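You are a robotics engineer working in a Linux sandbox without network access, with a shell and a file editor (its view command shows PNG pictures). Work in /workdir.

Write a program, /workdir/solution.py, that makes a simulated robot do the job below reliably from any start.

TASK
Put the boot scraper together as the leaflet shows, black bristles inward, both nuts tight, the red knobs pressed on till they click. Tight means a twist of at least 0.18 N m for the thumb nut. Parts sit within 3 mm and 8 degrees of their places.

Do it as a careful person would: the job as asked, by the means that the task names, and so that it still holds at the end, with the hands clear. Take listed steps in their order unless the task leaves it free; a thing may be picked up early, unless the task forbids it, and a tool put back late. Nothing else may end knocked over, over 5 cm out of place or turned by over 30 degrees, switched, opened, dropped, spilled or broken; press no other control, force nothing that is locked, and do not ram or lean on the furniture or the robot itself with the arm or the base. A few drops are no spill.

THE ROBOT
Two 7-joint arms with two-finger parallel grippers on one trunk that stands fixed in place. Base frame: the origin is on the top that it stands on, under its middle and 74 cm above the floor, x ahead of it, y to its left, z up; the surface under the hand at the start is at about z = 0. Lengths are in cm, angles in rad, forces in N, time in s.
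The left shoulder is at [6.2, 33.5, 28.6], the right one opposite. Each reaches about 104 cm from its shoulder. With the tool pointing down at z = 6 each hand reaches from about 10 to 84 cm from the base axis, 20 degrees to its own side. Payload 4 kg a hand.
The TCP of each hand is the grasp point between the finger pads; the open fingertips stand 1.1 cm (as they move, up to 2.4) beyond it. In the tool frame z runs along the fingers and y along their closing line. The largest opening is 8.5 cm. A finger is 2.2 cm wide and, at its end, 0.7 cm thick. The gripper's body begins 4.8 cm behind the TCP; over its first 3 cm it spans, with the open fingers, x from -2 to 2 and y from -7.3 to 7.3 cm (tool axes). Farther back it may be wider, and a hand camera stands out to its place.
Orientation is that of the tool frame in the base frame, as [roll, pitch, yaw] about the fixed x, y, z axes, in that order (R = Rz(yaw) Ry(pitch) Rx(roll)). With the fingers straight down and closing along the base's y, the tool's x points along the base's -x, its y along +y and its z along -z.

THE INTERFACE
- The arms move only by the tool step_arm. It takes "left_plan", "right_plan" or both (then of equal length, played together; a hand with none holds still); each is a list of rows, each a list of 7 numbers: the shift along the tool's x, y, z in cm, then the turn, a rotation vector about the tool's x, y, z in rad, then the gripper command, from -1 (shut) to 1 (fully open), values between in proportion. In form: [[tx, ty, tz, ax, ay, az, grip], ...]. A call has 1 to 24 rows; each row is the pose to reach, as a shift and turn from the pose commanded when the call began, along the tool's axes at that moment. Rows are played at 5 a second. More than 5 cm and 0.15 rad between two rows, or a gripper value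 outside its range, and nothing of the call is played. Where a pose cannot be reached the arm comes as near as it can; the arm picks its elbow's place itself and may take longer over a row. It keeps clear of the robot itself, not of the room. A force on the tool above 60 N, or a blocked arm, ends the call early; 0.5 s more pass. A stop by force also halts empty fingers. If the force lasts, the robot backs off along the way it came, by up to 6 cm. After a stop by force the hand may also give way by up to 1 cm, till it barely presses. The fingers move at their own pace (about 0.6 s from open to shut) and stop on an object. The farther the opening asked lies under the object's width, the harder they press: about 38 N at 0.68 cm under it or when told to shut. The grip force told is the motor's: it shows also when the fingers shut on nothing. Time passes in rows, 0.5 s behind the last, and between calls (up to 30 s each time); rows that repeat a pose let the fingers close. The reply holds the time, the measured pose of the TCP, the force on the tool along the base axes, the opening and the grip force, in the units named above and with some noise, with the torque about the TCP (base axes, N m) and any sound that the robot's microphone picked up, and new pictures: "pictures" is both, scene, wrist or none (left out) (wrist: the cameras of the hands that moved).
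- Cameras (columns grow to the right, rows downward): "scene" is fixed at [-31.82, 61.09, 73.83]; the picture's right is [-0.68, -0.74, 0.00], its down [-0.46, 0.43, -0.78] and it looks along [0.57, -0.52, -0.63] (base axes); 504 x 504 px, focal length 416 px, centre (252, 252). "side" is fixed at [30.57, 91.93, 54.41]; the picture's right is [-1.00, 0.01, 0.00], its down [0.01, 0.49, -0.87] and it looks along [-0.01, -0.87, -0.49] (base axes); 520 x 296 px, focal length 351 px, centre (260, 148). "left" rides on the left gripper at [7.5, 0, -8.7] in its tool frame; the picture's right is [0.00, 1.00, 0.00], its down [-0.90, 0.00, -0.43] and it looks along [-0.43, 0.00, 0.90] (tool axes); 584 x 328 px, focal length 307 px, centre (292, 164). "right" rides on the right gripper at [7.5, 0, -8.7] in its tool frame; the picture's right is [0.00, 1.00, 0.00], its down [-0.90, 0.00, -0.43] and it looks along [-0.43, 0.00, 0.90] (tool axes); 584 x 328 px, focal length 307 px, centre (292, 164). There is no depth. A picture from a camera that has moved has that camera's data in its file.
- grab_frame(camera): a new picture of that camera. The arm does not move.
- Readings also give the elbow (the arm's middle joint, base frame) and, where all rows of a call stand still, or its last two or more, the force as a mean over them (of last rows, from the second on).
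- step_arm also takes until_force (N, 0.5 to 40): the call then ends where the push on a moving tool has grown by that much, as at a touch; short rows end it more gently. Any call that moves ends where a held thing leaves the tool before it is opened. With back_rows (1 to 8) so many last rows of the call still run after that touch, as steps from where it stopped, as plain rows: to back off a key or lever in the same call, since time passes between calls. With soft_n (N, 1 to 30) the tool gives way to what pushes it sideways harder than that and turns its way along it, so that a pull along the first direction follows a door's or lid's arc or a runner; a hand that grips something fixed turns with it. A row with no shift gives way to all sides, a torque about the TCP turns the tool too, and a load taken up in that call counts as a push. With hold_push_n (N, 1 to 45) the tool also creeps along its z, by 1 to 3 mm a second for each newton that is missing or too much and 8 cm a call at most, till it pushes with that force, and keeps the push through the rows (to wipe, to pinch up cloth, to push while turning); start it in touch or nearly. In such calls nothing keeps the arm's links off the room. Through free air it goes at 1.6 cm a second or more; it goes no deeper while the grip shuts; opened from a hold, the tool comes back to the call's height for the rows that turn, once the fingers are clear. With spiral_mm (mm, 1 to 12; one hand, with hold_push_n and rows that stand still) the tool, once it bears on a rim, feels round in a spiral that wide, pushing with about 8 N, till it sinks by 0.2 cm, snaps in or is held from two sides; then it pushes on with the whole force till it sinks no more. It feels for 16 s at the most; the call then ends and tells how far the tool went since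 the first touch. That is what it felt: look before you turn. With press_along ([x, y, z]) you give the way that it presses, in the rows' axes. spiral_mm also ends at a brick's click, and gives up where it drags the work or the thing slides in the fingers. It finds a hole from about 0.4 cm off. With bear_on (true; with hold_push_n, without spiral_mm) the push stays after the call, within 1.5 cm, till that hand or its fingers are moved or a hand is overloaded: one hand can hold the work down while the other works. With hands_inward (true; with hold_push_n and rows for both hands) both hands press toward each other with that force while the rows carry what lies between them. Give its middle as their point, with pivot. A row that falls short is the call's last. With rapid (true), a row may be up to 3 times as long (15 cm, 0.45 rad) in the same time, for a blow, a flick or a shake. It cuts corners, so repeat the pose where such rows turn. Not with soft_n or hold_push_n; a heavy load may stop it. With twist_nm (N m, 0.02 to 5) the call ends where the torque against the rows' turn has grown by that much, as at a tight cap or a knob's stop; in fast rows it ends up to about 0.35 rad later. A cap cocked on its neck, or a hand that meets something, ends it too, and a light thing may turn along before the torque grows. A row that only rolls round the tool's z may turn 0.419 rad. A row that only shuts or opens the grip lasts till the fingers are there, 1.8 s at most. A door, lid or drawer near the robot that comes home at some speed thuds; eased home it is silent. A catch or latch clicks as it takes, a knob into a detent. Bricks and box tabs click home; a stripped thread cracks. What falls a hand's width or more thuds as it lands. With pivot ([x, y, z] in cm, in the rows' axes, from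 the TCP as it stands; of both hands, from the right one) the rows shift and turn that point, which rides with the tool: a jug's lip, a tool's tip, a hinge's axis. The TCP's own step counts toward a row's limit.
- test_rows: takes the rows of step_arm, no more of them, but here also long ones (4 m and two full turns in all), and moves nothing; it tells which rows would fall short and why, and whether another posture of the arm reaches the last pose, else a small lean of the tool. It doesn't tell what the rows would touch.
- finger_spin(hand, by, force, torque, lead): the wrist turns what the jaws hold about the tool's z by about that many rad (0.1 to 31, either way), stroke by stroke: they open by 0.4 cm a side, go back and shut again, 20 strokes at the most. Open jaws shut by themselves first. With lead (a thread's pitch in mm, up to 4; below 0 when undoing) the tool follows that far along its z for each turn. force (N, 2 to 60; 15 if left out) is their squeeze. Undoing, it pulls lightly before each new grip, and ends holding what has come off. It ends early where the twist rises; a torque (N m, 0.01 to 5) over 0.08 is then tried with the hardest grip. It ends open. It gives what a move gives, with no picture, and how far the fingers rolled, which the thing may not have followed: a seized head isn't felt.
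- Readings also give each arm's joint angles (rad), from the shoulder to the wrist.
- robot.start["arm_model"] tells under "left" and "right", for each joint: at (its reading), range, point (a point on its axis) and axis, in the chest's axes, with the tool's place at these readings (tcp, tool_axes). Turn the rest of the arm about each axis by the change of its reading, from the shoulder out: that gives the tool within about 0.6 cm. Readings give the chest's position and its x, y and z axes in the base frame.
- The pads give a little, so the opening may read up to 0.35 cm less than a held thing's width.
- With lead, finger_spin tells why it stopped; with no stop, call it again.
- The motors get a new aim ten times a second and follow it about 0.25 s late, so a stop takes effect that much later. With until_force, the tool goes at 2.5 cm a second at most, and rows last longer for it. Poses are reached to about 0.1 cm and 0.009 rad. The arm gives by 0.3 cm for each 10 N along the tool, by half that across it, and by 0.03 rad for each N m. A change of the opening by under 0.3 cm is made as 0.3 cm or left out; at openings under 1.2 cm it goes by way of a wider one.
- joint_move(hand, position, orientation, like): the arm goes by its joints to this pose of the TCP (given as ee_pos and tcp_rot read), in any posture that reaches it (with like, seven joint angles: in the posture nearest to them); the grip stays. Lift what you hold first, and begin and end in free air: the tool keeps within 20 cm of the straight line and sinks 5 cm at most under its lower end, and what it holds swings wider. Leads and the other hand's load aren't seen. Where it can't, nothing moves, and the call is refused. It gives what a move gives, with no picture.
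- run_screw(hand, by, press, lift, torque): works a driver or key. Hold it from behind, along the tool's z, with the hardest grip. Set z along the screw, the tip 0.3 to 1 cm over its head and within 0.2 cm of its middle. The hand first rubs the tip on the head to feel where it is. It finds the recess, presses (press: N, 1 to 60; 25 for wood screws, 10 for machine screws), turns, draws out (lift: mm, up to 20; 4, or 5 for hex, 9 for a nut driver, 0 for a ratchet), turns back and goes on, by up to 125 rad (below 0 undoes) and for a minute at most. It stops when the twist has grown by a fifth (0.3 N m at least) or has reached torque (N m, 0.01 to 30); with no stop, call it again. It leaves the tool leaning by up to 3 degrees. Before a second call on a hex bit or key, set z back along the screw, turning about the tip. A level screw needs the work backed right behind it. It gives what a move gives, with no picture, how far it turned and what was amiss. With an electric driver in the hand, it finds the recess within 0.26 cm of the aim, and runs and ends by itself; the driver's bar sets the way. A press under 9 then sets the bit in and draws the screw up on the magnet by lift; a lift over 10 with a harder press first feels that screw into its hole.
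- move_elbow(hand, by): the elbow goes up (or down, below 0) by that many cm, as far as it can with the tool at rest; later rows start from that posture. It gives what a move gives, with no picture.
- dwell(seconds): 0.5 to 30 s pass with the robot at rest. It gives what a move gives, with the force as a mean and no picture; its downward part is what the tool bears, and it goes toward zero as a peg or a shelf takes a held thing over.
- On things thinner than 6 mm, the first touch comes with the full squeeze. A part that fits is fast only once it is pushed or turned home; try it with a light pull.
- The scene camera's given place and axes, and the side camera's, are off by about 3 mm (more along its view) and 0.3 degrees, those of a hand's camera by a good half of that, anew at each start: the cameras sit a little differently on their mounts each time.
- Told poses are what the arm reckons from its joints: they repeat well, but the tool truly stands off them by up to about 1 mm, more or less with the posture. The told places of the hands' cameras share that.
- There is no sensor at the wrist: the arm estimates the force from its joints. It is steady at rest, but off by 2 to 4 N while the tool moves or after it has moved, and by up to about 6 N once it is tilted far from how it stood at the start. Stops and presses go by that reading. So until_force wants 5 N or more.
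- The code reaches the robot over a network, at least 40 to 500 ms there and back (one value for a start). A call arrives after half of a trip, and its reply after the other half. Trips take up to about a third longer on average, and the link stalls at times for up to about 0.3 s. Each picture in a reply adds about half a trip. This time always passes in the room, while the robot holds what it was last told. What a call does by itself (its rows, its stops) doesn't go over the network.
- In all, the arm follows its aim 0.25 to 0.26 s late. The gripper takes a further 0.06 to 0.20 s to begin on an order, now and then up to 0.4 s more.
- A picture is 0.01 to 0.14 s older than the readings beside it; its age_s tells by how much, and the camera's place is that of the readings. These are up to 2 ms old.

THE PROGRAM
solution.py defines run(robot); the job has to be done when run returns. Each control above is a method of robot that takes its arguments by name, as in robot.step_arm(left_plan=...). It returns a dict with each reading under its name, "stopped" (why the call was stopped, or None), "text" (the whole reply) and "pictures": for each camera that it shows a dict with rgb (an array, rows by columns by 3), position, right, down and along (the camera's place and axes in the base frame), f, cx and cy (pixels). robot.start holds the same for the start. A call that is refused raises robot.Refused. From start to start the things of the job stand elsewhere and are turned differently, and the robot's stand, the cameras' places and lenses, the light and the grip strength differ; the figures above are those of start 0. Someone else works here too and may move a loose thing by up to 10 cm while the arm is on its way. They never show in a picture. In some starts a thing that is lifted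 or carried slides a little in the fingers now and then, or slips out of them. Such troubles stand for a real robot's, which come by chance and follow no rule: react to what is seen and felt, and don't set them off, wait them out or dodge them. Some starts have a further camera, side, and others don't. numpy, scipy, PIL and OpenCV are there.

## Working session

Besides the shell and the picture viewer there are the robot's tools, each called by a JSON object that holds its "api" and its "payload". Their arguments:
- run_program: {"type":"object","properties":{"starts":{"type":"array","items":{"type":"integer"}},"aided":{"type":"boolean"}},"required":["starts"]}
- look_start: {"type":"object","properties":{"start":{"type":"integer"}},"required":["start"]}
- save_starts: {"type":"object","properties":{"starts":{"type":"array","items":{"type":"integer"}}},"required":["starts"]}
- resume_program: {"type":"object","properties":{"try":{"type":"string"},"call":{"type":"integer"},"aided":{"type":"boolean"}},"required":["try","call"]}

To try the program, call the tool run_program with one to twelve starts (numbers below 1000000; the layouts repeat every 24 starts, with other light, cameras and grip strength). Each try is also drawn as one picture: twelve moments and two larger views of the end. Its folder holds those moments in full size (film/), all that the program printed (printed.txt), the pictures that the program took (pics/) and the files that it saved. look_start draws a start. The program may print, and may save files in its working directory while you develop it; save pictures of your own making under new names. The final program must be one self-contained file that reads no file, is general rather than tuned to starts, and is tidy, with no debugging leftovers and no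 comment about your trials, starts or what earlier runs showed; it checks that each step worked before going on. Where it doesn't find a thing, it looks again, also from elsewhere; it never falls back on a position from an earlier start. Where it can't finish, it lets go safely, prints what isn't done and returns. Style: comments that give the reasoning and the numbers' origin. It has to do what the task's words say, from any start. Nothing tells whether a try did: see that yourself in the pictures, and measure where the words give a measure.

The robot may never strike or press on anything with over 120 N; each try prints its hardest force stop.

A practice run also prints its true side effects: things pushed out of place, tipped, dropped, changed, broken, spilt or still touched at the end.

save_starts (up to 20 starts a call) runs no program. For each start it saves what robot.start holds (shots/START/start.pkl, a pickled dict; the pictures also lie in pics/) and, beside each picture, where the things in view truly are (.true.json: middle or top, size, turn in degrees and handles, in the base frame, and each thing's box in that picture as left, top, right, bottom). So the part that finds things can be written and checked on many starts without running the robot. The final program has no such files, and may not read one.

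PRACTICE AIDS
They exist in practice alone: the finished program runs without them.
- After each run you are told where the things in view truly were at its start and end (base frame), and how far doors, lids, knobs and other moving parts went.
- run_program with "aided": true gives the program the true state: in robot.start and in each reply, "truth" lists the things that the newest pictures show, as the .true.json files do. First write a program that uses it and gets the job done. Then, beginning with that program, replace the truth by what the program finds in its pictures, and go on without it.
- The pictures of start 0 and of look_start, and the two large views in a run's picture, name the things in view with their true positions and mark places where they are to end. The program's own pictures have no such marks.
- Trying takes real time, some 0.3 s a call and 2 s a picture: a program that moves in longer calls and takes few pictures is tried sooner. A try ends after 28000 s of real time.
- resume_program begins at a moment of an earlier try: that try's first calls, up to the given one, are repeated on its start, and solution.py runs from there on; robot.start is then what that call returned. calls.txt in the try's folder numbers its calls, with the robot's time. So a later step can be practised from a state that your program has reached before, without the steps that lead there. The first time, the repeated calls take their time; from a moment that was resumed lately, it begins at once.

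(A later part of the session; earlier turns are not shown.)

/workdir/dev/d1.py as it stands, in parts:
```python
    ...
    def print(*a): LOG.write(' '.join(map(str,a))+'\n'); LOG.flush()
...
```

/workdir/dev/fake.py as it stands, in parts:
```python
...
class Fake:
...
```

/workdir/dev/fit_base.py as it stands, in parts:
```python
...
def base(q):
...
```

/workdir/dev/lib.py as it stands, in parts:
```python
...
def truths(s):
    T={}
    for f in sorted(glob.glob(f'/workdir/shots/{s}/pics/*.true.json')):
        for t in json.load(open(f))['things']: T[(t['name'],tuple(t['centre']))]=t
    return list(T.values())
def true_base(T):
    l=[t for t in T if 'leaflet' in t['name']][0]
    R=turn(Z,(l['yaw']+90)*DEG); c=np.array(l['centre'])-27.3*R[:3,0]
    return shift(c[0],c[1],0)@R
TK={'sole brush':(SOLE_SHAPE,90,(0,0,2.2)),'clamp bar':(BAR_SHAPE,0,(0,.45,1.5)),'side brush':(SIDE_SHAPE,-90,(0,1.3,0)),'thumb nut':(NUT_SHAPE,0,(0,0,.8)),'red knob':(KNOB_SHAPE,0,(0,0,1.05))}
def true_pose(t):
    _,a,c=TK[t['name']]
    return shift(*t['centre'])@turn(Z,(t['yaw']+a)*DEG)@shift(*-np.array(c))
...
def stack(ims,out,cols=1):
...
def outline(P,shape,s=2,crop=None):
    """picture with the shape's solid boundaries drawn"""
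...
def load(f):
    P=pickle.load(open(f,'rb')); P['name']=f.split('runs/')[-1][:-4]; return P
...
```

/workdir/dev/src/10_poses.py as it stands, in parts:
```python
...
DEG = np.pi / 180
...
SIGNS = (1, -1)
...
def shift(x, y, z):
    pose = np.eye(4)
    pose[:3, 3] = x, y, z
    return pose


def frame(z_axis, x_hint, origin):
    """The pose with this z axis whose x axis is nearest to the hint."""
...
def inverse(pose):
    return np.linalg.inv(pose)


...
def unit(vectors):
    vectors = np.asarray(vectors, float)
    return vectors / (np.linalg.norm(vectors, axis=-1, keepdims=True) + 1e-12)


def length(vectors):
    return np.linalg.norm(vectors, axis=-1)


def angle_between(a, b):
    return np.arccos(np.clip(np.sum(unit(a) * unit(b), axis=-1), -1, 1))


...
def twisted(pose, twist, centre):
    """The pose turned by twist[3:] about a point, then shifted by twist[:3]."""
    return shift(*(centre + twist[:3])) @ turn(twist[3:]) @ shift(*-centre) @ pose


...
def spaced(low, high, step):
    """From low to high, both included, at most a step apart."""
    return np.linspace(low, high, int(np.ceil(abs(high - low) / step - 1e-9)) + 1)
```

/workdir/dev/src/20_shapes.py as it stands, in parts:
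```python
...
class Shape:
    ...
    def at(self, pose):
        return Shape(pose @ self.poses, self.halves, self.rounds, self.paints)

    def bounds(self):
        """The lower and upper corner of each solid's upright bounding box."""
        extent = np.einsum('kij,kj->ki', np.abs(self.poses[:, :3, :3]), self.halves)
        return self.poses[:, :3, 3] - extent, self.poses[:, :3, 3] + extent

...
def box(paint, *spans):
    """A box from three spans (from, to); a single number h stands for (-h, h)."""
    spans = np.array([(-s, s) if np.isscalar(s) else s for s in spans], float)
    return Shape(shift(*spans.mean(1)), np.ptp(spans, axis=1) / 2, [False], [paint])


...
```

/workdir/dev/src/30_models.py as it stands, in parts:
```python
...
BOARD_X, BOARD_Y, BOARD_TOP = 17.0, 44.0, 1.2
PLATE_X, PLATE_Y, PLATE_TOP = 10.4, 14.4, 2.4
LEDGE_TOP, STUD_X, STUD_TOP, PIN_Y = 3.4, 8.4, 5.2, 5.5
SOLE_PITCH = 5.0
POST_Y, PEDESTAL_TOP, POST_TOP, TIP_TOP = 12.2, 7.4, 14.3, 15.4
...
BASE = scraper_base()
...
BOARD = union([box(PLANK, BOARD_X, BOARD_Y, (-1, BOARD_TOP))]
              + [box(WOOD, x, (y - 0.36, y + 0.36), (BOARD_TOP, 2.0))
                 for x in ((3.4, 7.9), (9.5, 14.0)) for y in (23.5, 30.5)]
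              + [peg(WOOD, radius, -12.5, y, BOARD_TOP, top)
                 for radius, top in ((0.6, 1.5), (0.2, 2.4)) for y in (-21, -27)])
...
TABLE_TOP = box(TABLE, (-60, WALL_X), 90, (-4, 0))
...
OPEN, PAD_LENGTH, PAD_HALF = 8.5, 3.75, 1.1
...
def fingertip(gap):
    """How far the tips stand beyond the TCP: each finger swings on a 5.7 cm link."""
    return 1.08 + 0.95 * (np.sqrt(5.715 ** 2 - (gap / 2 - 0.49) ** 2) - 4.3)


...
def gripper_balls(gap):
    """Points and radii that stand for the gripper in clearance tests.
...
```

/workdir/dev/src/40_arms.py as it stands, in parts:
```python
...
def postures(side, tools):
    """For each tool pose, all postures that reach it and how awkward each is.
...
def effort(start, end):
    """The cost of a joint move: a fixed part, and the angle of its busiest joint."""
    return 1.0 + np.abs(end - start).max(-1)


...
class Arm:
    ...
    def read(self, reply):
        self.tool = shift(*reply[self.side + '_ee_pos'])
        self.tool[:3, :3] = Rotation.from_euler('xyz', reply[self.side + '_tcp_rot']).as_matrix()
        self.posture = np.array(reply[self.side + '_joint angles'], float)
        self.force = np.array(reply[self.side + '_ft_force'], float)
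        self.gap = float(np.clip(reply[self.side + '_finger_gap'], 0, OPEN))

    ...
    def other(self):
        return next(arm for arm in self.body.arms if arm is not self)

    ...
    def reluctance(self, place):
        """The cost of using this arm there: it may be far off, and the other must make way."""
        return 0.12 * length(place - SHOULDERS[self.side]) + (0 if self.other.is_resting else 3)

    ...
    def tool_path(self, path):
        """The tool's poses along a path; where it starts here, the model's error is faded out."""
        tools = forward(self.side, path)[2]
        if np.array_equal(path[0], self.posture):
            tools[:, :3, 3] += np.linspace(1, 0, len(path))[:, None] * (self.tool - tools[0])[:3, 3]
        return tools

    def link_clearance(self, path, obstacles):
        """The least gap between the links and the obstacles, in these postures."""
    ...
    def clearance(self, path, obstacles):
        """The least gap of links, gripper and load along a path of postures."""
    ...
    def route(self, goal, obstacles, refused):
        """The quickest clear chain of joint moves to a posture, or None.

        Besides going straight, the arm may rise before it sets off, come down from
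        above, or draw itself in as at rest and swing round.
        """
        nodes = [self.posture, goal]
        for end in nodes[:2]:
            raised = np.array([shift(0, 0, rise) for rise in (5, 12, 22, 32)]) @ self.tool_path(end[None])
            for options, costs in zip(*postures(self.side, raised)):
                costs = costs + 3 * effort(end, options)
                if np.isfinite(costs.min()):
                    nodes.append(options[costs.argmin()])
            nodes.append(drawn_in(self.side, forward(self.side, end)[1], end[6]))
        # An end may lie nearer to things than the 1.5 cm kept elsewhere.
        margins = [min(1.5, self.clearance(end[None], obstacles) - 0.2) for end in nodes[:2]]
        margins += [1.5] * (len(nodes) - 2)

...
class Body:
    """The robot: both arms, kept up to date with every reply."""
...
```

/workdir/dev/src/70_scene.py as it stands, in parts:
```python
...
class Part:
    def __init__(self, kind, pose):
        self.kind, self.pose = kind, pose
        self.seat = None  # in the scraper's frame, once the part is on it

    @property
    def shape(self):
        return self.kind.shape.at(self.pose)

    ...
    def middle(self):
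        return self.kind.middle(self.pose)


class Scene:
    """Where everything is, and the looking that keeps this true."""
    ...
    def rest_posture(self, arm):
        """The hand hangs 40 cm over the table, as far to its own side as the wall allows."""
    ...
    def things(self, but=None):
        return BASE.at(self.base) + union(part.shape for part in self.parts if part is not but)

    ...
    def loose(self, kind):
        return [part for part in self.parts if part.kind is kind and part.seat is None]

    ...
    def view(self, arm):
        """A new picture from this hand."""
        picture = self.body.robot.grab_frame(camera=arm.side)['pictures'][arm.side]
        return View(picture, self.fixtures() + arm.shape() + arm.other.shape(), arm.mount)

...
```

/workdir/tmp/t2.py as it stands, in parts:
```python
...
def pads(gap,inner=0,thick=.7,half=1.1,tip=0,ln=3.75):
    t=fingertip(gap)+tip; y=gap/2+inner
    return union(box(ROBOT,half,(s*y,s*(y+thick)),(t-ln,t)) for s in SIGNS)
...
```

View /workdir/start0/pics/000_scene.png

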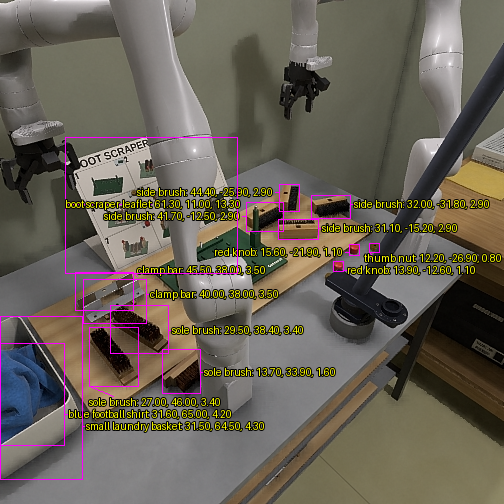

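```bash
cd /workdir; cat tmp/t6.py | head -60; python3 - <<'E'
import json,glob
T=json.load(open(sorted(glob.glob('/workdir/shots/4/pics/*scene.true.json'))[0]))
for t in T['things']: print({k:v for k,v in t.items() if k!='box'})
E
ls runs/010_start4; tail -30 runs/010_start4/printed.txt | cut -c1-260
```

```text
import sys,time; sys.path.insert(0,'/workdir/dev')
from lib import *
class R: pass
def views_of(run,tags):
    Ps=[load(f) for f in sorted(glob.glob(run+'/*.pkl'))]; M={}
    for P in Ps:
        if P['side'] not in M: M[P['side']]=camera_mount(P)
    Ps=[P for P in Ps if any(t in P['name'] for t in tags)]; V=[]
    for P in Ps:
        r=R(); r.start=P['read']; V.append(View(P,static(P)+union(a.shape() for a in Body(r).arms),M[P['side']]))
    return Ps,V
def truth_cmp(kind,pose,T):
    c=apply(pose,TK[kind.name][2]); t=min([t for t in T if t['name']==kind.name],key=lambda t:length(c-t['centre']))
    tilt=angle_between(pose[:3,2],Z)/DEG
    if kind is SIDE: tilt=min(tilt,180-tilt)
    return c-t['centre'],tilt,t['tilt']
def stub(B):
    sc=Scene.__new__(Scene); sc.base=B; sc.parts=[]; return sc
import lib
LOG=[]
def dbg(kind,pose,S,ap):
    e,f=np.sum([kind.outline.support(pose,s) for s in S],0); o=np.concatenate([kind.key_odds(pose,s) for s in S]+[[0]]); m=(float(round(f/(e+20),2)),float(round(o.mean(),1)))
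    d,tilt,tt=truth_cmp(kind,pose,T); LOG.append((kind.name[:6],bool(length(d)<1.2 and ap),m))
if __name__=='__main__':
  lib.DEBUG=dbg
  for run in sorted(glob.glob('/workdir/runs/01[12]_*'))[int(sys.argv[1])::2]:
    Ps,V=views_of(run,['survey']); B=Ps[0]['B']; T=Ps[0]['all']; t0=time.time(); sc=stub(B)
    sc.find_parts(V,((-26,23),(-51,44))); print(run[-11:],len(V),'missing',[sc.missing(k) for k in KINDS],'time %.0f'%(time.time()-t0))
    for p in sc.parts:
        d,tilt,tt=truth_cmp(p.kind,p.pose,T); ok=length(d)<.5 and abs(tilt-tt)<(20 if p.kind.is_round else 6)
        if not ok: print('   *',p.kind.name[:7],len(sc.sights(V,p.middle)),d.round(2),'%.0f/%d'%(tilt,tt))
    Ps,V=views_of(run,['nut','knob','side','clamp','sole'])
    for tgt,grp in itertools.groupby(zip(Ps,V),key=lambda x:tuple(x[0]['target'])):
        views=[g[1] for g in grp]; part=min(sc.parts,key=lambda p:length(p.middle-tgt)); kind=part.kind
        if length(part.middle-tgt)>2: continue
        line='     '+kind.name[:7]
        for n in range(2,len(views)+1):
            x,y,_=apply(inverse(B),part.middle); r=kind.outline.radius+4; f=sc.search(kind,views[:n],((x-r,x+r),(y-r,y+r)),[],part)
            if not f or any(kind.is_gone(f[0],s) for s in sc.sights(views[:n],part.middle,part)): line+=' | LOST %s'%(f is None); continue
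            part.pose,lead=f
            d,tilt,tt=truth_cmp(kind,part.pose,T); m=1
            bad=length(d)>.22 or abs(tilt-tt)>3.5 or lead<15
            if bad: line+=' | %s %.0f/%d lead %.0f r %.2f'%(d.round(2),tilt,tt,lead,m)
        ok=sc.refresh(views,part)
        if '|' in line or not ok: print(line,'' if ok else 'OTHERS GONE')
    pickle.dump([(p.kind.name,p.pose) for p in sc.parts],open('/workdir/tmp/fit_%s.pkl'%run.split('start')[1],'wb'))
{'name': 'sole brush', 'centre': [27.0, 22.0, 3.4], 'size': [3.2, 14.9, 4.4], 'yaw': -90.0, 'tilt': 0, 'foot_top_z': [1.2, 5.6]}
{'name': 'sole brush', 'centre': [27.0, 29.0, 3.4], 'size': [3.2, 14.9, 4.4], 'yaw': -90.0, 'tilt': 0, 'foot_top_z': [1.2, 5.6]}
{'name': 'sole brush', 'centre': [27.0, 36.0, 3.4], 'size': [3.2, 14.9, 4.4], 'yaw': -90.0, 'tilt': 0, 'foot_top_z': [1.2, 5.6]}
{'name': 'clamp bar', 'centre': [39.9, 28.0, 3.5], 'size': [14.0, 2.9, 3.0], 'yaw': -90.0, 'tilt': 0, 'foot_top_z': [2.0, 5.0]}
{'name': 'clamp bar', 'centre': [45.5, 28.0, 3.5], 'size': [14.0, 2.9, 3.0], 'yaw': 90.0, 'tilt': 0, 'foot_top_z': [2.0, 5.0]}
{'name': 'side brush', 'centre': [30.2, -22.5, 2.9], 'size': [5.2, 11.0, 3.4], 'yaw': -180.0, 'tilt': 0, 'foot_top_z': [1.2, 4.6]}
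{'name': 'side brush', 'centre': [32.4, -39.7, 2.9], 'size': [5.2, 11.0, 3.4], 'yaw': -15.0, 'tilt': 0, 'foot_top_z': [1.2, 4.6]}
{'name': 'side brush', 'centre': [40.3, -25.9, 2.9], 'size': [5.2, 11.0, 3.4], 'yaw': -77.0, 'tilt': 0, 'foot_top_z': [1.2, 4.6]}
{'name': 'side brush', 'centre': [48.1, -36.0, 2.9], 'size': [5.2, 11.0, 3.4], 'yaw': -87.0, 'tilt': 0, 'foot_top_z': [1.2, 4.6]}
{'name': 'thumb nut', 'centre': [17.7, -20.0, 2.0], 'size': [2.7, 2.6, 1.6], 'yaw': -113.0, 'tilt': 0, 'foot_top_z': [1.2, 2.8]}
{'name': 'red knob', 'centre': [23.8, -33.0, 2.3], 'size': [2.6, 2.6, 2.1], 'yaw': 17.0, 'tilt': 0, 'foot_top_z': [1.2, 3.3]}
{'name': 'thumb nut', 'centre': [16.0, -30.6, 1.3], 'size': [2.7, 2.6, 1.6], 'yaw': -3.0, 'tilt': 57, 'foot_top_z': [-0.3, 2.9]}
{'name': 'red knob', 'centre': [18.5, -26.1, 2.3], 'size': [2.6, 2.6, 2.1], 'yaw': 91.0, 'tilt': 0, 'foot_top_z': [1.2, 3.3]}
{'name': 'boot scraper leaflet', 'centre': [61.3, 1.0, 13.3], 'size': [42.0, 19.3, 26.5], 'yaw': -90.0, 'tilt': 0, 'foot_top_z': [0.0, 26.5]}
{'name': 'boot scraper base', 'centre': [34.0, 1.0, 8.3], 'size': [29.0, 21.0, 14.2], 'yaw': -90.0, 'tilt': 0, 'foot_top_z': [1.2, 15.4]}
{'name': 'boot scraper board', 'centre': [34.0, 1.0, 1.0], 'size': [88.0, 34.0, 2.0], 'yaw': -90.0, 'tilt': 0, 'foot_top_z': [0.0, 2.0]}
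calls.txt
film
film.png
knob_10.pkl
knob_10.png
knob_20.pkl
knob_20.png
knob_30.pkl
knob_30.png
knob_40.pkl
knob_40.png
knob_done.pkl
knob_done.png
knob_lift.pkl
knob_lift.png
knob_over.pkl
knob_over.png
knob_pre.pkl
knob_pre.png
pics
printed.txt
side_done.pkl
side_done.png
side_lift.pkl
side_lift.png
side_over.pkl
side_over.png
side_pre.pkl
side_pre.png
side_touch.pkl
side_touch.png
solution.py
   above seat [0.06  0.09  0.109]
   truth [([34.1, -9.8, 9.1], 90.0, 0), ([32.4, -39.7, 2.9], -15.0, 0), ([40.3, -25.9, 2.9], -77.0, 0), ([48.1, -36.0, 2.9], -87.0, 0)]
ik [ 1.307  1.133 -0.     0.164  0.     1.845 -0.784]
 got [1.306, 1.129, 0.0, 0.173, 0.002, 1.84, -0.782] None 567.7
  fine err [-0.05   0.    -0.009] [-0.004  0.     0.009]
grasp knob t=573.0 left [23.77, -32.99, 4.05] [3.138, -0.002, -0.515] F [-0.3, 1.7, -0.1] M [-0.21, -0.13, -0.11] gap 2.56 45.8 stop 
  fine err [ 0.02  -0.04  -0.039] [ 0.001  0.002 -0.001]
  fine err [0.02  0.05  0.061] [ 0.    -0.    -0.001]
 down t=584.2 left [33.99, 13.29, 18.05] [3.14, 0.001, -0.527] F [-3.1, 1.4, -0.3] M [-0.13, -0.04, 0.03] gap 2.56 46.1 stop stopped in row 7 (left hand): the force on the tool changed 
   above seat [-0.01   0.09   0.881]
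   TEXT ["stopped in row 7 (left hand): the force on the tool changed by as much as was asked; the commanded pose now lies on the row's line, as far along as the tool got"]
   truth [([34.0, 13.2, 16.2], 16.0, 1), ([18.5, -26.1, 2.3], 91.0, 0)]
   TEXT []
 t=586.9 left [33.96, 13.28, 17.33] [3.14, 0.0, -0.527] F [-5.1, 4.0, 10.3] M [-0.35, 0.0, -0.02] gap 2.56 45.8 stop 
   above seat [-0.04   0.08   0.161]
   truth [([34.0, 13.2, 15.5], 16.0, 0), ([18.5, -26.1, 2.3], 91.0, 0)]
   TEXT []
 t=589.8 left [33.97, 13.27, 17.32] [3.14, -0.002, -0.527] F [-7.1, 5.4, 19.6] M [-0.31, 0.04, -0.04] gap 2.56 45.9 stop 
   above seat [-0.03   0.07   0.151]
   truth [([34.1, 13.2, 15.5], 16.0, 0), ([18.5, -26.1, 2.3], 91.0, 0)]
   TEXT []
 t=592.8 left [34.04, 13.22, 17.08] [3.14, -0.006, -0.527] F [-8.4, 5.5, 28.1] M [-0.41, 0.04, 0.03] gap 2.56 45.4 stop 
   above seat [ 0.04   0.02  -0.089]
   truth [([34.1, 13.2, 15.5], 13.0, 0), ([18.5, -26.1, 2.3], 91.0, 0)]
   TEXT ['heard: snap']
 t=595.8 left [34.21, 13.13, 16.2] [3.14, -0.011, -0.527] F [-9.0, 4.5, 37.0] M [-0.19, -0.02, 0.01] gap 2.56 46.0 stop 
   above seat [ 0.21  -0.07  -0.969]
   truth [([34.0, 13.2, 15.4], 7.0, 0), ([18.5, -26.1, 2.3], 91.0, 0)]
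   truth [([34.0, 13.2, 15.4], 7.0, 0), ([18.5, -26.1, 2.3], 91.0, 0)]
real 195.46488761901855 sim 127.19999999999999
```

```bash
cd /workdir; cat > dev/src/80_planning.py <<'E'


# --------------------------------------------------------------- planning

class Grasp:
    """A way to hold a part: the tool's pose in the part's frame, and the width between the pads."""

    def __init__(self, closing, approach, tips, width, cost=0.0):
        self.pose = frame(approach, np.cross(closing, approach), tips) @ shift(0, 0, -fingertip(width))
        self.width, self.cost = width, cost


def fan(closing, approach, tips, width, cost):
    """Grasps pitched about the closing line, whose pads' corners all reach equally deep."""
    return [Grasp(closing, apply(turn(closing, pitch), approach), tips - approach * PAD_HALF * abs(np.sin(pitch)),
                  width, cost + 8 * pitch ** 2) for pitch in np.array([0, 20, -20, 35, -35, 50, -50]) * DEG]


def grasps_round(heights, width):
    """Grasps across a round part from all sides, with the tips a little past its middle."""
    return [Grasp(Y, approach, height * Z + depth * approach, width, 4 * (0.45 - depth) + 2 * (height - heights[0]))
            for approach in apply(turn(Y, circle(24)), Z) for height in heights for depth in (0.45, 0.25)]


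# Long parts are best held off their middle, so that the camera sees most of them. A brush is held
# across its wood; one that lies on a flank can only be held across wood and bristles. A bar is held
# by the edges of a tab, which leaves its holes in view.
GRASPS = {
    SOLE: [grasp for x, cost in ((3.0, 0), (0, 1), (-3.0, 1), (4.8, 3), (-4.8, 3))
           for grasp in fan(Y, -Z, (x, 0, 0.65), 3.16, cost) + fan(Y, Z, (x, 0, 1.6), 3.16, cost)
           + [g for s in SIGNS for depth in (1.5, 1.0)
              for g in fan(Z, s * Y, (x, s * (depth - 1.58), 2.18), 4.36, cost + 3 - 2 * depth)]],
    BAR: [grasp for s, t in itertools.product(SIGNS, SIGNS)
          for grasp in fan(t * X, -Z, (s * 4.91, 1.03, 0.7), 4.18, 1 - t)
          + fan(t * X, unit(Z + Y), (s * 4.91, 1.8, 1.6), 4.18, 1)
          + fan(t * Z, Y, (s * 1.2, 0.5, 0.145), 0.29, 3)],
    SIDE: [grasp for x, cost in ((2.5, 0), (-2.5, 0.7), (4.0, 2), (-4.0, 2.5))
           for grasp in [g for s in SIGNS for g in fan(s * Y, -Z, (s * x, 1.275, -0.3), 5.15, cost)]
           + fan(Z, Y, (x, 0.3, 0), 3.36, cost + 1) + fan(Z, -Y, (x, 0.1, 0), 3.36, cost + 1)],
    NUT: grasps_round([1.09], 2.6),
    KNOB: grasps_round([0.9, 1.3], 2.56),
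}
# How a part may be put down: the axis that it tips about; its ways of lying, as an angle about that
# axis and the number of regrasps still needed from there; and how far off it may be let go and still
# drop into them. That is some 15 degrees less than the angle at which its weight passes its edge.
RESTS = {
    SOLE: (X, ((0, 0), (90, 1), (-90, 1)), (0, 15, 25, 30, 35, 40)),
    BAR: (X, ((0, 0),), (0, 15, 30, 40)),
    SIDE: (X, ((0, 0), (180, 0), (90, 1)), (0, 15, 25, 30, 35)),
    NUT: (Y, ((0, 0), (90, 1), (-90, 1)), (0, 15)),
    KNOB: (Y, ((0, 0), (90, 1), (-90, 1)), (0, 15, 30)),
}


class Seat:
    """A part's place, in the scraper's frame. The part meets its guide `entry` above it, and stays
    `proud` of it until it is screwed or pressed home."""

    def __init__(self, kind, pose, entry, proud=0.0):
        self.kind, self.pose, self.entry, self.proud = kind, pose, entry, proud


# In the leaflet's order. Each bar's tabs and each side brush's bristles point inward.
SEATS = ([Seat(SOLE, shift(0, y, PLATE_TOP), LEDGE_TOP - PLATE_TOP) for y in (0, -SOLE_PITCH, SOLE_PITCH)]
         + [Seat(BAR, shift(s * STUD_X, 0, LEDGE_TOP) @ turn(Z, s * np.pi / 2), STUD_TOP - LEDGE_TOP) for s in SIGNS]
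         + [Seat(NUT, shift(s * STUD_X, 0, 3.7), STUD_TOP - 3.7, 0.6) for s in SIGNS]
         + [Seat(SIDE, shift(0, s * POST_Y, z + 1.7) @ turn(Z, (1 + s) * np.pi / 2), TIP_TOP - z)
            for z in (PEDESTAL_TOP, PEDESTAL_TOP + 3.4) for s in SIGNS]
         + [Seat(KNOB, shift(0, s * POST_Y, POST_TOP), TIP_TOP - POST_TOP, 0.12) for s in SIGNS])
HOVER, STANDOFF = 2.2, 7.0  # a held part waits so high over its guide, an empty hand so far before a part


def raised(pose, height):
    return shift(0, 0, height) @ pose


def slant(tools):
    return angle_between(tools[..., :3, 2], -Z)


def crowding(gap):
    """The cost of working with so little room; positions are good to about a millimetre."""
    return np.inf if gap < 0.12 else 16 * max(0.6 - gap, 0) ** 2


def cheapest(candidates, complete, patience=150):
    """The least total cost and its result. Each candidate comes with the cost known
    beforehand; `complete` gives the rest, which takes longer, and the result."""
    best, best_result = np.inf, None
    for count, (cost, *candidate) in enumerate(sorted(candidates, key=lambda entry: entry[0])):
        if cost >= best or (count >= patience and best_result is not None):
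            break
        more, result = complete(*candidate)
        if cost + more < best:
            best, best_result = cost + more, result
    return best, best_result


class Way:
    """Straight moves of the tool: it starts from `posture`, works at `tool` with the
    fingers `opening` apart when they are open, and leaves along `track`."""

    def __init__(self, arm, posture, track, opening):
        self.arm, self.posture, self.opening = arm, posture, opening
        self.start, self.tool, *self.exit = track


class Planner:
    """Finds the grasps and ways for one part, in the scene as it is now."""

    def __init__(self, scene, part):
        self.scene, self.part, self.kind = scene, part, part.kind
        self.obstacles = {arm: scene.obstacles(arm, part) for arm in scene.body.arms}
        self.spins = turn(Z, circle(24)) if self.kind.is_round else self.kind.twins

    def room(self, obstacles, tool, hold, width, back):
        """The gap round the gripper, shut on the part and as it comes or leaves open
        along `back`, and the opening that makes this gap widest."""
        points, radii = gripper_balls(round(width, 1))
        shut = obstacles.clearance(apply(tool, points), radii, 1.0)
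        if shut < 0.12:
            return shut, width
        obstacles = obstacles + self.kind.shape.at(tool @ inverse(hold))
        tools = np.array([shift(*back * part) for part in (0, 0.12, 0.3, 0.6, 1)]) @ tool
        best = -np.inf, width
        for opening in width + np.array([1.4, 0.9, 0.6]):
            if best[0] < (opening - width) / 2:
                points, radii = gripper_balls(round(opening, 1))
                best = max(best, (obstacles.clearance(apply(tools, points), radii, 1.0), opening))
        return min(shut, best[0]), best[1]

    def reaches(self, arm, tracks):
        """For each track of tool poses that the arm can follow: the least cost, the track's
        number, and its postures, the best family first."""
        options, costs = postures(arm.side, tracks.reshape(-1, 4, 4))
        options = options.reshape(tracks.shape[:2] + options.shape[1:])
        costs = (costs.reshape(options.shape[:3]).max(1) + 0.3 * effort(arm.posture, options[:, 0])
                 + 4 * np.abs(np.diff(options, axis=1)).max((1, 3)) ** 2)
        return [(cost.min(), k, options[k][:, cost.argsort()[:np.isfinite(cost).sum()]])
                for k, cost in enumerate(costs) if np.isfinite(cost.min())]

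    def way(self, arm, track, families, hold, width, back):
        """The cost for lack of room, and the Way along a track if there is one."""
        gap, opening = self.room(self.obstacles[arm], track[1], hold, width, back)
        if np.isfinite(crowding(gap)) and not any(side == arm.side and np.allclose(track[1], tool, atol=0.45)
                                                  for side, tool in self.part.failures):
            for path in np.swapaxes(families, 0, 1)[:8]:
                if arm.link_clearance(path, self.obstacles[arm]) >= 2:
                    return crowding(gap), Way(arm, path[0], track, opening)
        return np.inf, None

    def to_seat(self, arm, hold, width, seat, spins=None):
        """The cost and the Way of bringing the part straight down onto a seat."""
        tools = self.scene.base @ seat.pose @ (self.spins if spins is None else spins) @ hold
        tools, rise = tools[slant(tools) < 25 * DEG], seat.entry + HOVER
        if not len(tools):
            return np.inf, None
        tracks = np.stack([raised(tools, rise), tools], 1)
        return cheapest(self.reaches(arm, tracks),
                        lambda k, families: self.way(arm, tracks[k], families, hold, width, rise * Z), 4)

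    def releases(self, hold, width):
        """How the part could be let go over a bare board: cost, pose then, and pose once it has settled."""
        axis, rests, leans = RESTS[self.kind]
        found, floor = [], box(PLANK, 60, 60, (-9, 0))
        for (angle, regrasps), lean in itertools.product(rests, {s * lean for s in SIGNS for lean in leans}):
            poses = turn(axis, np.array([angle + lean, angle]) * DEG) @ shift(*-self.kind.outline.middle)
            pose, settled = (raised(pose, -apply(pose, self.kind.points)[:, 2].min()) for pose in poses)
            tool = pose @ hold
            if slant(tool) < 68 * DEG:
                gap = self.room(floor, tool, hold, width, -4 * tool[:3, 2])[0]
                found.append((20 * regrasps + 12 * (lean * DEG) ** 2 + 4 * slant(tool) ** 2 + crowding(gap),
                              pose, settled))
        return sorted((entry for entry in found if np.isfinite(entry[0])), key=lambda entry: entry[0])

    @functools.cached_property
    def spots(self):
        """Places and headings on the board where the part would lie free, with their costs."""
        others, found = self.scene.things(self.part) + BOARD[1:].at(self.scene.base), []
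        half = self.kind.outline.radius - 1.5
        for x, y, heading in itertools.product(np.arange(-12, 13, 3), np.arange(-39, 40, 3), circle(12)):
            spot = shift(x, y, BOARD_TOP) @ turn(Z, heading)
            spine = apply(spot, np.outer(spaced(-half, half, 2), X) + 0.5 * Z)
            if np.all(np.abs(spine[:, :2]) < (BOARD_X - 4, BOARD_Y - 4)):
                gap = others.clearance(apply(self.scene.base, spine), enough=9)
                if gap > 4.2:
                    found.append((0.12 * (9 - gap) ** 2 + 0.03 * np.hypot(x, y), self.scene.base @ spot))
        return sorted(found, key=lambda entry: entry[0])[:240]

    def to_board(self, arm, hold, width):
        """The cost of putting the part down on the board, with the Way and the pose it will settle in."""
        def place(pose, settled):
            tools = np.array([spot for _, spot in self.spots]) @ pose @ hold
            tracks = np.stack([raised(tools, 4), tools, tools @ shift(0, 0, -5)], 1)

            def check(k, families):
                cost, way = self.way(arm, tracks[k], families, hold, width, -5 * tools[k, :3, 2])
                return cost, (way, self.spots[k][1] @ settled)

            return cheapest([(cost + self.spots[k][0], k, families)
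                             for cost, k, families in self.reaches(arm, tracks)], check, 12)

        return cheapest(self.releases(hold, width), place, 1) if self.spots else (np.inf, None)

    def pick(self, seat=None):
        """The best grasp and the Way to it, for going on to a seat or else to the board; or None."""
        pose = self.part.pose
        if self.kind.is_round:  # with its y level, a round part on its side can be taken from above
            pose = frame(pose[:3, 2], Z, pose[:3, 3])
        # The part first rises off any peg or post, then leaves the way that the hand came.
        cloud = apply(pose, self.kind.points)
        guides = (BASE + BOARD).at(self.scene.base).near(cloud, 0.1).bounds()[1][:, 2]
        rise = max([1.0, *(guides - cloud[:, 2].min() + 0.6)])
        candidates = []
        for grasp in GRASPS[self.kind]:
            tools = pose @ self.spins @ grasp.pose
            tools = tools[(slant(tools) < 56 * DEG) & (np.abs(tools[:, 2, 1]) < 0.4)]
            if seat:
                onward = 0 if slant(grasp.pose) < 25 * DEG or slant(grasp.pose @ HALF_Y) < 25 * DEG else np.inf
            else:
                onward = len(tools) and min([np.inf] + [r[0] for r in self.releases(grasp.pose, grasp.width)])
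            if len(tools) and np.isfinite(onward):
                backed = tools @ shift(0, 0, -STANDOFF)
                tracks = np.stack([backed, tools, raised(tools, rise), raised(backed, rise)], 1)
                candidates += [(cost + grasp.cost + onward + 4 * slant(tools[k]) ** 2 + arm.reluctance(pose[:3, 3]),
                                arm, grasp, onward, tracks[k], families)
                               for arm in self.scene.body.arms for cost, k, families in self.reaches(arm, tracks)]

        @functools.lru_cache(None)
        def going_on(arm, grasp):
            if seat:
                return self.to_seat(arm, grasp.pose, grasp.width, seat)[0]
            return self.to_board(arm, grasp.pose, grasp.width)[0]

        def complete(arm, grasp, onward, track, families):
            cost, way = self.way(arm, track, families, grasp.pose, grasp.width, -STANDOFF * track[1, :3, 2])
            return (cost + going_on(arm, grasp) - onward, (grasp, way)) if way else (np.inf, None)

        return cheapest(candidates, complete, 60)[1]
E
python3 - <<'E'
import re
p='/workdir/dev/src/70_scene.py'; s=open(p).read()
s=s.replace("""        self.seat = None  # in the scraper's frame, once the part is on it
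""","""        self.seat = None     # once the part is on one
        self.is_home = False  # a nut once it is tight, a knob once it has clicked
        self.failures = []   # arm and tool pose of what has gone wrong with it
""")
open(p,'w').write(s)
p='/workdir/dev/src/40_arms.py'; s=open(p).read()
s=s.replace("""            raised = np.array([shift(0, 0, rise) for rise in (5, 12, 22, 32)]) @ self.tool_path(end[None])
            for options, costs in zip(*postures(self.side, raised)):""","""            above = np.array([shift(0, 0, rise) for rise in (5, 12, 22, 32)]) @ self.tool_path(end[None])
            for options, costs in zip(*postures(self.side, above)):""")
open(p,'w').write(s)
E
cat > tmp/p1.py <<'E'
import sys,time; sys.path.insert(0,'/workdir/dev')
from lib import *
from fake import Fake
import os
KN={k.name:k for k in KINDS}
def world(n):
    r=Fake(n); body=Body(r); T=truths(n); sc=Scene.__new__(Scene); sc.body=body; sc.base=true_base(T); sc.parts=[]
    for a in body.arms: a.rest=sc.rest_posture(a)
    f='/workdir/tmp/fit_%d.pkl'%n; fits=pickle.load(open(f,'rb')) if os.path.exists(f) else []
    for t in T:
        if t['name'] in KN:
            k=KN[t['name']]; pose=true_pose(t)
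            if t['tilt']>2:
                near=[p for nm,p in fits if nm==k.name and length(apply(p,TK[nm][2])-t['centre'])<1.5]
                if near: pose=near[0]
                else: # choose the tilt axis that rests best
                    c=np.array(t['centre']); sup=(TABLE_TOP+BOARD).at(sc.base)
                    pose=max((twisted(pose,np.r_[0,0,0,np.cos(a),np.sin(a),0]*t['tilt']*DEG,c) for a in circle(72)),key=lambda p:sup.clearance(apply(p,k.points)))
            sc.parts.append(Part(k,pose))
    return sc
def desc(g,w,sc):
    return '%s slant %.0f open %.1f cost %.1f'%(w.arm.side[0],slant(w.tool)/DEG,w.opening-g.width,g.cost)
if __name__=='__main__':
  for n in map(int,sys.argv[1:]):
    sc=world(n); print('start',n,len(sc.parts))
    for seat in SEATS:
        parts=sorted(sc.loose(seat.kind),key=lambda p:-p.pose[2,2])
        if not parts: print('  none',seat.kind.name); continue
        part=parts[0]; line='  %s tilt %.0f:'%(part.kind.name[:6],angle_between(part.pose[:3,2],Z)/DEG); odd=False
        for k in range(4):
            t0=time.time(); pl=Planner(sc,part); r=pl.pick(seat)
            if r:
                g,w=r; c,w2=pl.to_seat(w.arm,g.pose,g.width,seat); line+=' '+desc(g,w,sc)+' > seat %.1f open %.1f (%.1fs)'%(c,w2.opening-g.width,time.time()-t0)
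                odd|=c>4.5 or slant(w.tool)>.1 or time.time()-t0>4 or w.opening-g.width<1
                w.arm.posture=w2.posture; w.arm.other.posture=w.arm.other.rest; break
            odd=True; r=pl.pick()
            if not r: line+=' NO WAY (%.1fs)'%(time.time()-t0); break
            g,w=r; c,(w2,settled)=pl.to_board(w.arm,g.pose,g.width)
            lean=angle_between((w2.tool@inverse(g.pose))[:3,2],settled[:3,2])/DEG
            line+=' '+desc(g,w,sc)+' > board %.1f slant %.0f lean %.0f at %s (%.1fs)\n        '%(c,slant(w2.tool)/DEG,lean,apply(inverse(sc.base),settled[:3,3])[:2].round(),time.time()-t0)
            part.pose=settled
        if odd: print(line)
        part.seat=seat; part.pose=sc.base@seat.pose
E
(timeout 550 python3 tmp/p1.py 4 0 14 > tmp/o1.txt 2>&1 &) ; timeout 550 python3 tmp/p1.py 22 23 1; sleep 5; cat tmp/o1.txt
```

```text
start 22 13
  sole b tilt 6: r slant 6 open 1.4 cost 1.0 > seat 3.4 open 0.6 (0.3s)
  thumb  tilt 91: l slant 20 open 0.6 cost 0.8 > board 22.2 slant 15 lean 0 at [-5. 24.] (0.9s)
         r slant 15 open 1.4 cost 0.8 > board 13.3 slant 60 lean 15 at [-6. 30.] (1.3s)
         l slant 15 open 1.4 cost 0.0 > seat 1.3 open 0.9 (0.8s)
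  side b tilt 0: r slant 20 open 1.4 cost 1.0 > seat 0.7 open 1.4 (0.0s)
  side b tilt 12: r slant 12 open 1.4 cost 0.0 > seat 0.8 open 1.4 (0.1s)
  red kn tilt 87: l slant 15 open 0.6 cost 0.0 > board 21.3 slant 0 lean 0 at [ -4. -25.] (1.1s)
         l slant 15 open 1.4 cost 0.8 > board 7.4 slant 45 lean 30 at [-6. 24.] (1.2s)
         l slant 15 open 1.4 cost 0.8 > seat 0.5 open 1.4 (0.3s)
start 23 13
  sole b tilt 0: l slant 20 open 1.4 cost 1.0 > seat 1.2 open 1.4 (0.1s)
  sole b tilt 0: l slant 20 open 1.4 cost 2.0 > seat 3.4 open 0.6 (0.5s)
  sole b tilt 90: l slant 50 open 0.6 cost 7.1 > board 14.7 slant 66 lean 40 at [-9. 30.] (5.0s)
         l slant 20 open 1.4 cost 2.0 > seat 3.3 open 0.6 (0.1s)
  red kn tilt 41: l slant 11 open 1.4 cost 0.8 > board 3.2 slant 30 lean 15 at [-6. 24.] (1.2s)
         l slant 15 open 1.4 cost 0.8 > seat 0.5 open 1.4 (0.3s)
start 1 13
  sole b tilt 0: l slant 20 open 1.4 cost 1.0 > seat 3.5 open 0.6 (0.3s)
  clamp  tilt 0: r slant 20 open 1.4 cost 1.0 > seat 1.7 open 1.4 (0.1s)
  thumb  tilt 14: r slant 14 open 1.4 cost 0.0 > seat 0.7 open 1.4 (1.0s)
  side b tilt 0: r slant 20 open 1.4 cost 1.7 > seat 0.7 open 1.4 (0.0s)
  side b tilt 15: l slant 25 open 1.4 cost 1.0 > seat 1.0 open 1.4 (0.1s)
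  red kn tilt 0: r slant 0 open 0.9 cost 0.0 > seat 0.6 open 1.4 (0.4s)
start 4 13
  sole b tilt 0: l slant 20 open 1.4 cost 1.0 > seat 0.9 open 0.9 (0.1s)
  sole b tilt 0: l slant 20 open 1.4 cost 1.0 > seat 3.3 open 0.6 (0.4s)
  sole b tilt 0: l slant 20 open 1.4 cost 1.0 > seat 3.5 open 0.6 (0.3s)
  thumb  tilt 57: l slant 13 open 1.4 cost 0.8 > board 7.7 slant 45 lean 15 at [-6. 24.] (0.8s)
         l slant 15 open 1.4 cost 0.0 > seat 1.3 open 0.9 (0.8s)
  red kn tilt 0: r slant 15 open 1.4 cost 0.8 > seat 0.6 open 1.4 (0.2s)
start 0 13
  sole b tilt 0: l slant 20 open 1.4 cost 1.0 > seat 1.0 open 1.4 (0.2s)
  sole b tilt 92: r slant 20 open 1.4 cost 5.0 > board 12.7 slant 53 lean 40 at [-6. 36.] (5.2s)
         l slant 0 open 1.4 cost 0.0 > seat 4.0 open 0.6 (0.3s)
  thumb  tilt 0: l slant 15 open 1.4 cost 0.0 > seat 1.4 open 0.9 (0.5s)
start 14 13
  sole b tilt 0: l slant 20 open 0.6 cost 1.0 > seat 0.9 open 0.9 (0.2s)
  sole b tilt 0: l slant 20 open 1.4 cost 1.0 > seat 3.3 open 0.6 (0.4s)
  sole b tilt 7: l slant 17 open 1.4 cost 1.0 > seat 3.5 open 0.6 (0.3s)
  thumb  tilt 0: l slant 15 open 1.4 cost 0.0 > seat 1.3 open 0.9 (0.4s)
  side b tilt 12: r slant 12 open 1.4 cost 0.0 > seat 0.6 open 1.4 (0.0s)
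  side b tilt 168: r slant 12 open 1.4 cost 0.0 > seat 1.6 open 1.4 (0.0s)
  red kn tilt 0: l slant 15 open 1.4 cost 0.8 > seat 0.8 open 1.4 (0.3s)
  red kn tilt 179: l slant 31 open 1.4 cost 0.8 > board 25.2 slant 45 lean 15 at [  8. -25.] (2.1s)
         l slant 30 open 1.4 cost 1.6 > board 4.7 slant 45 lean 15 at [-6. 24.] (1.8s)
         l slant 15 open 1.4 cost 0.8 > seat 0.5 open 1.4 (0.3s)
```

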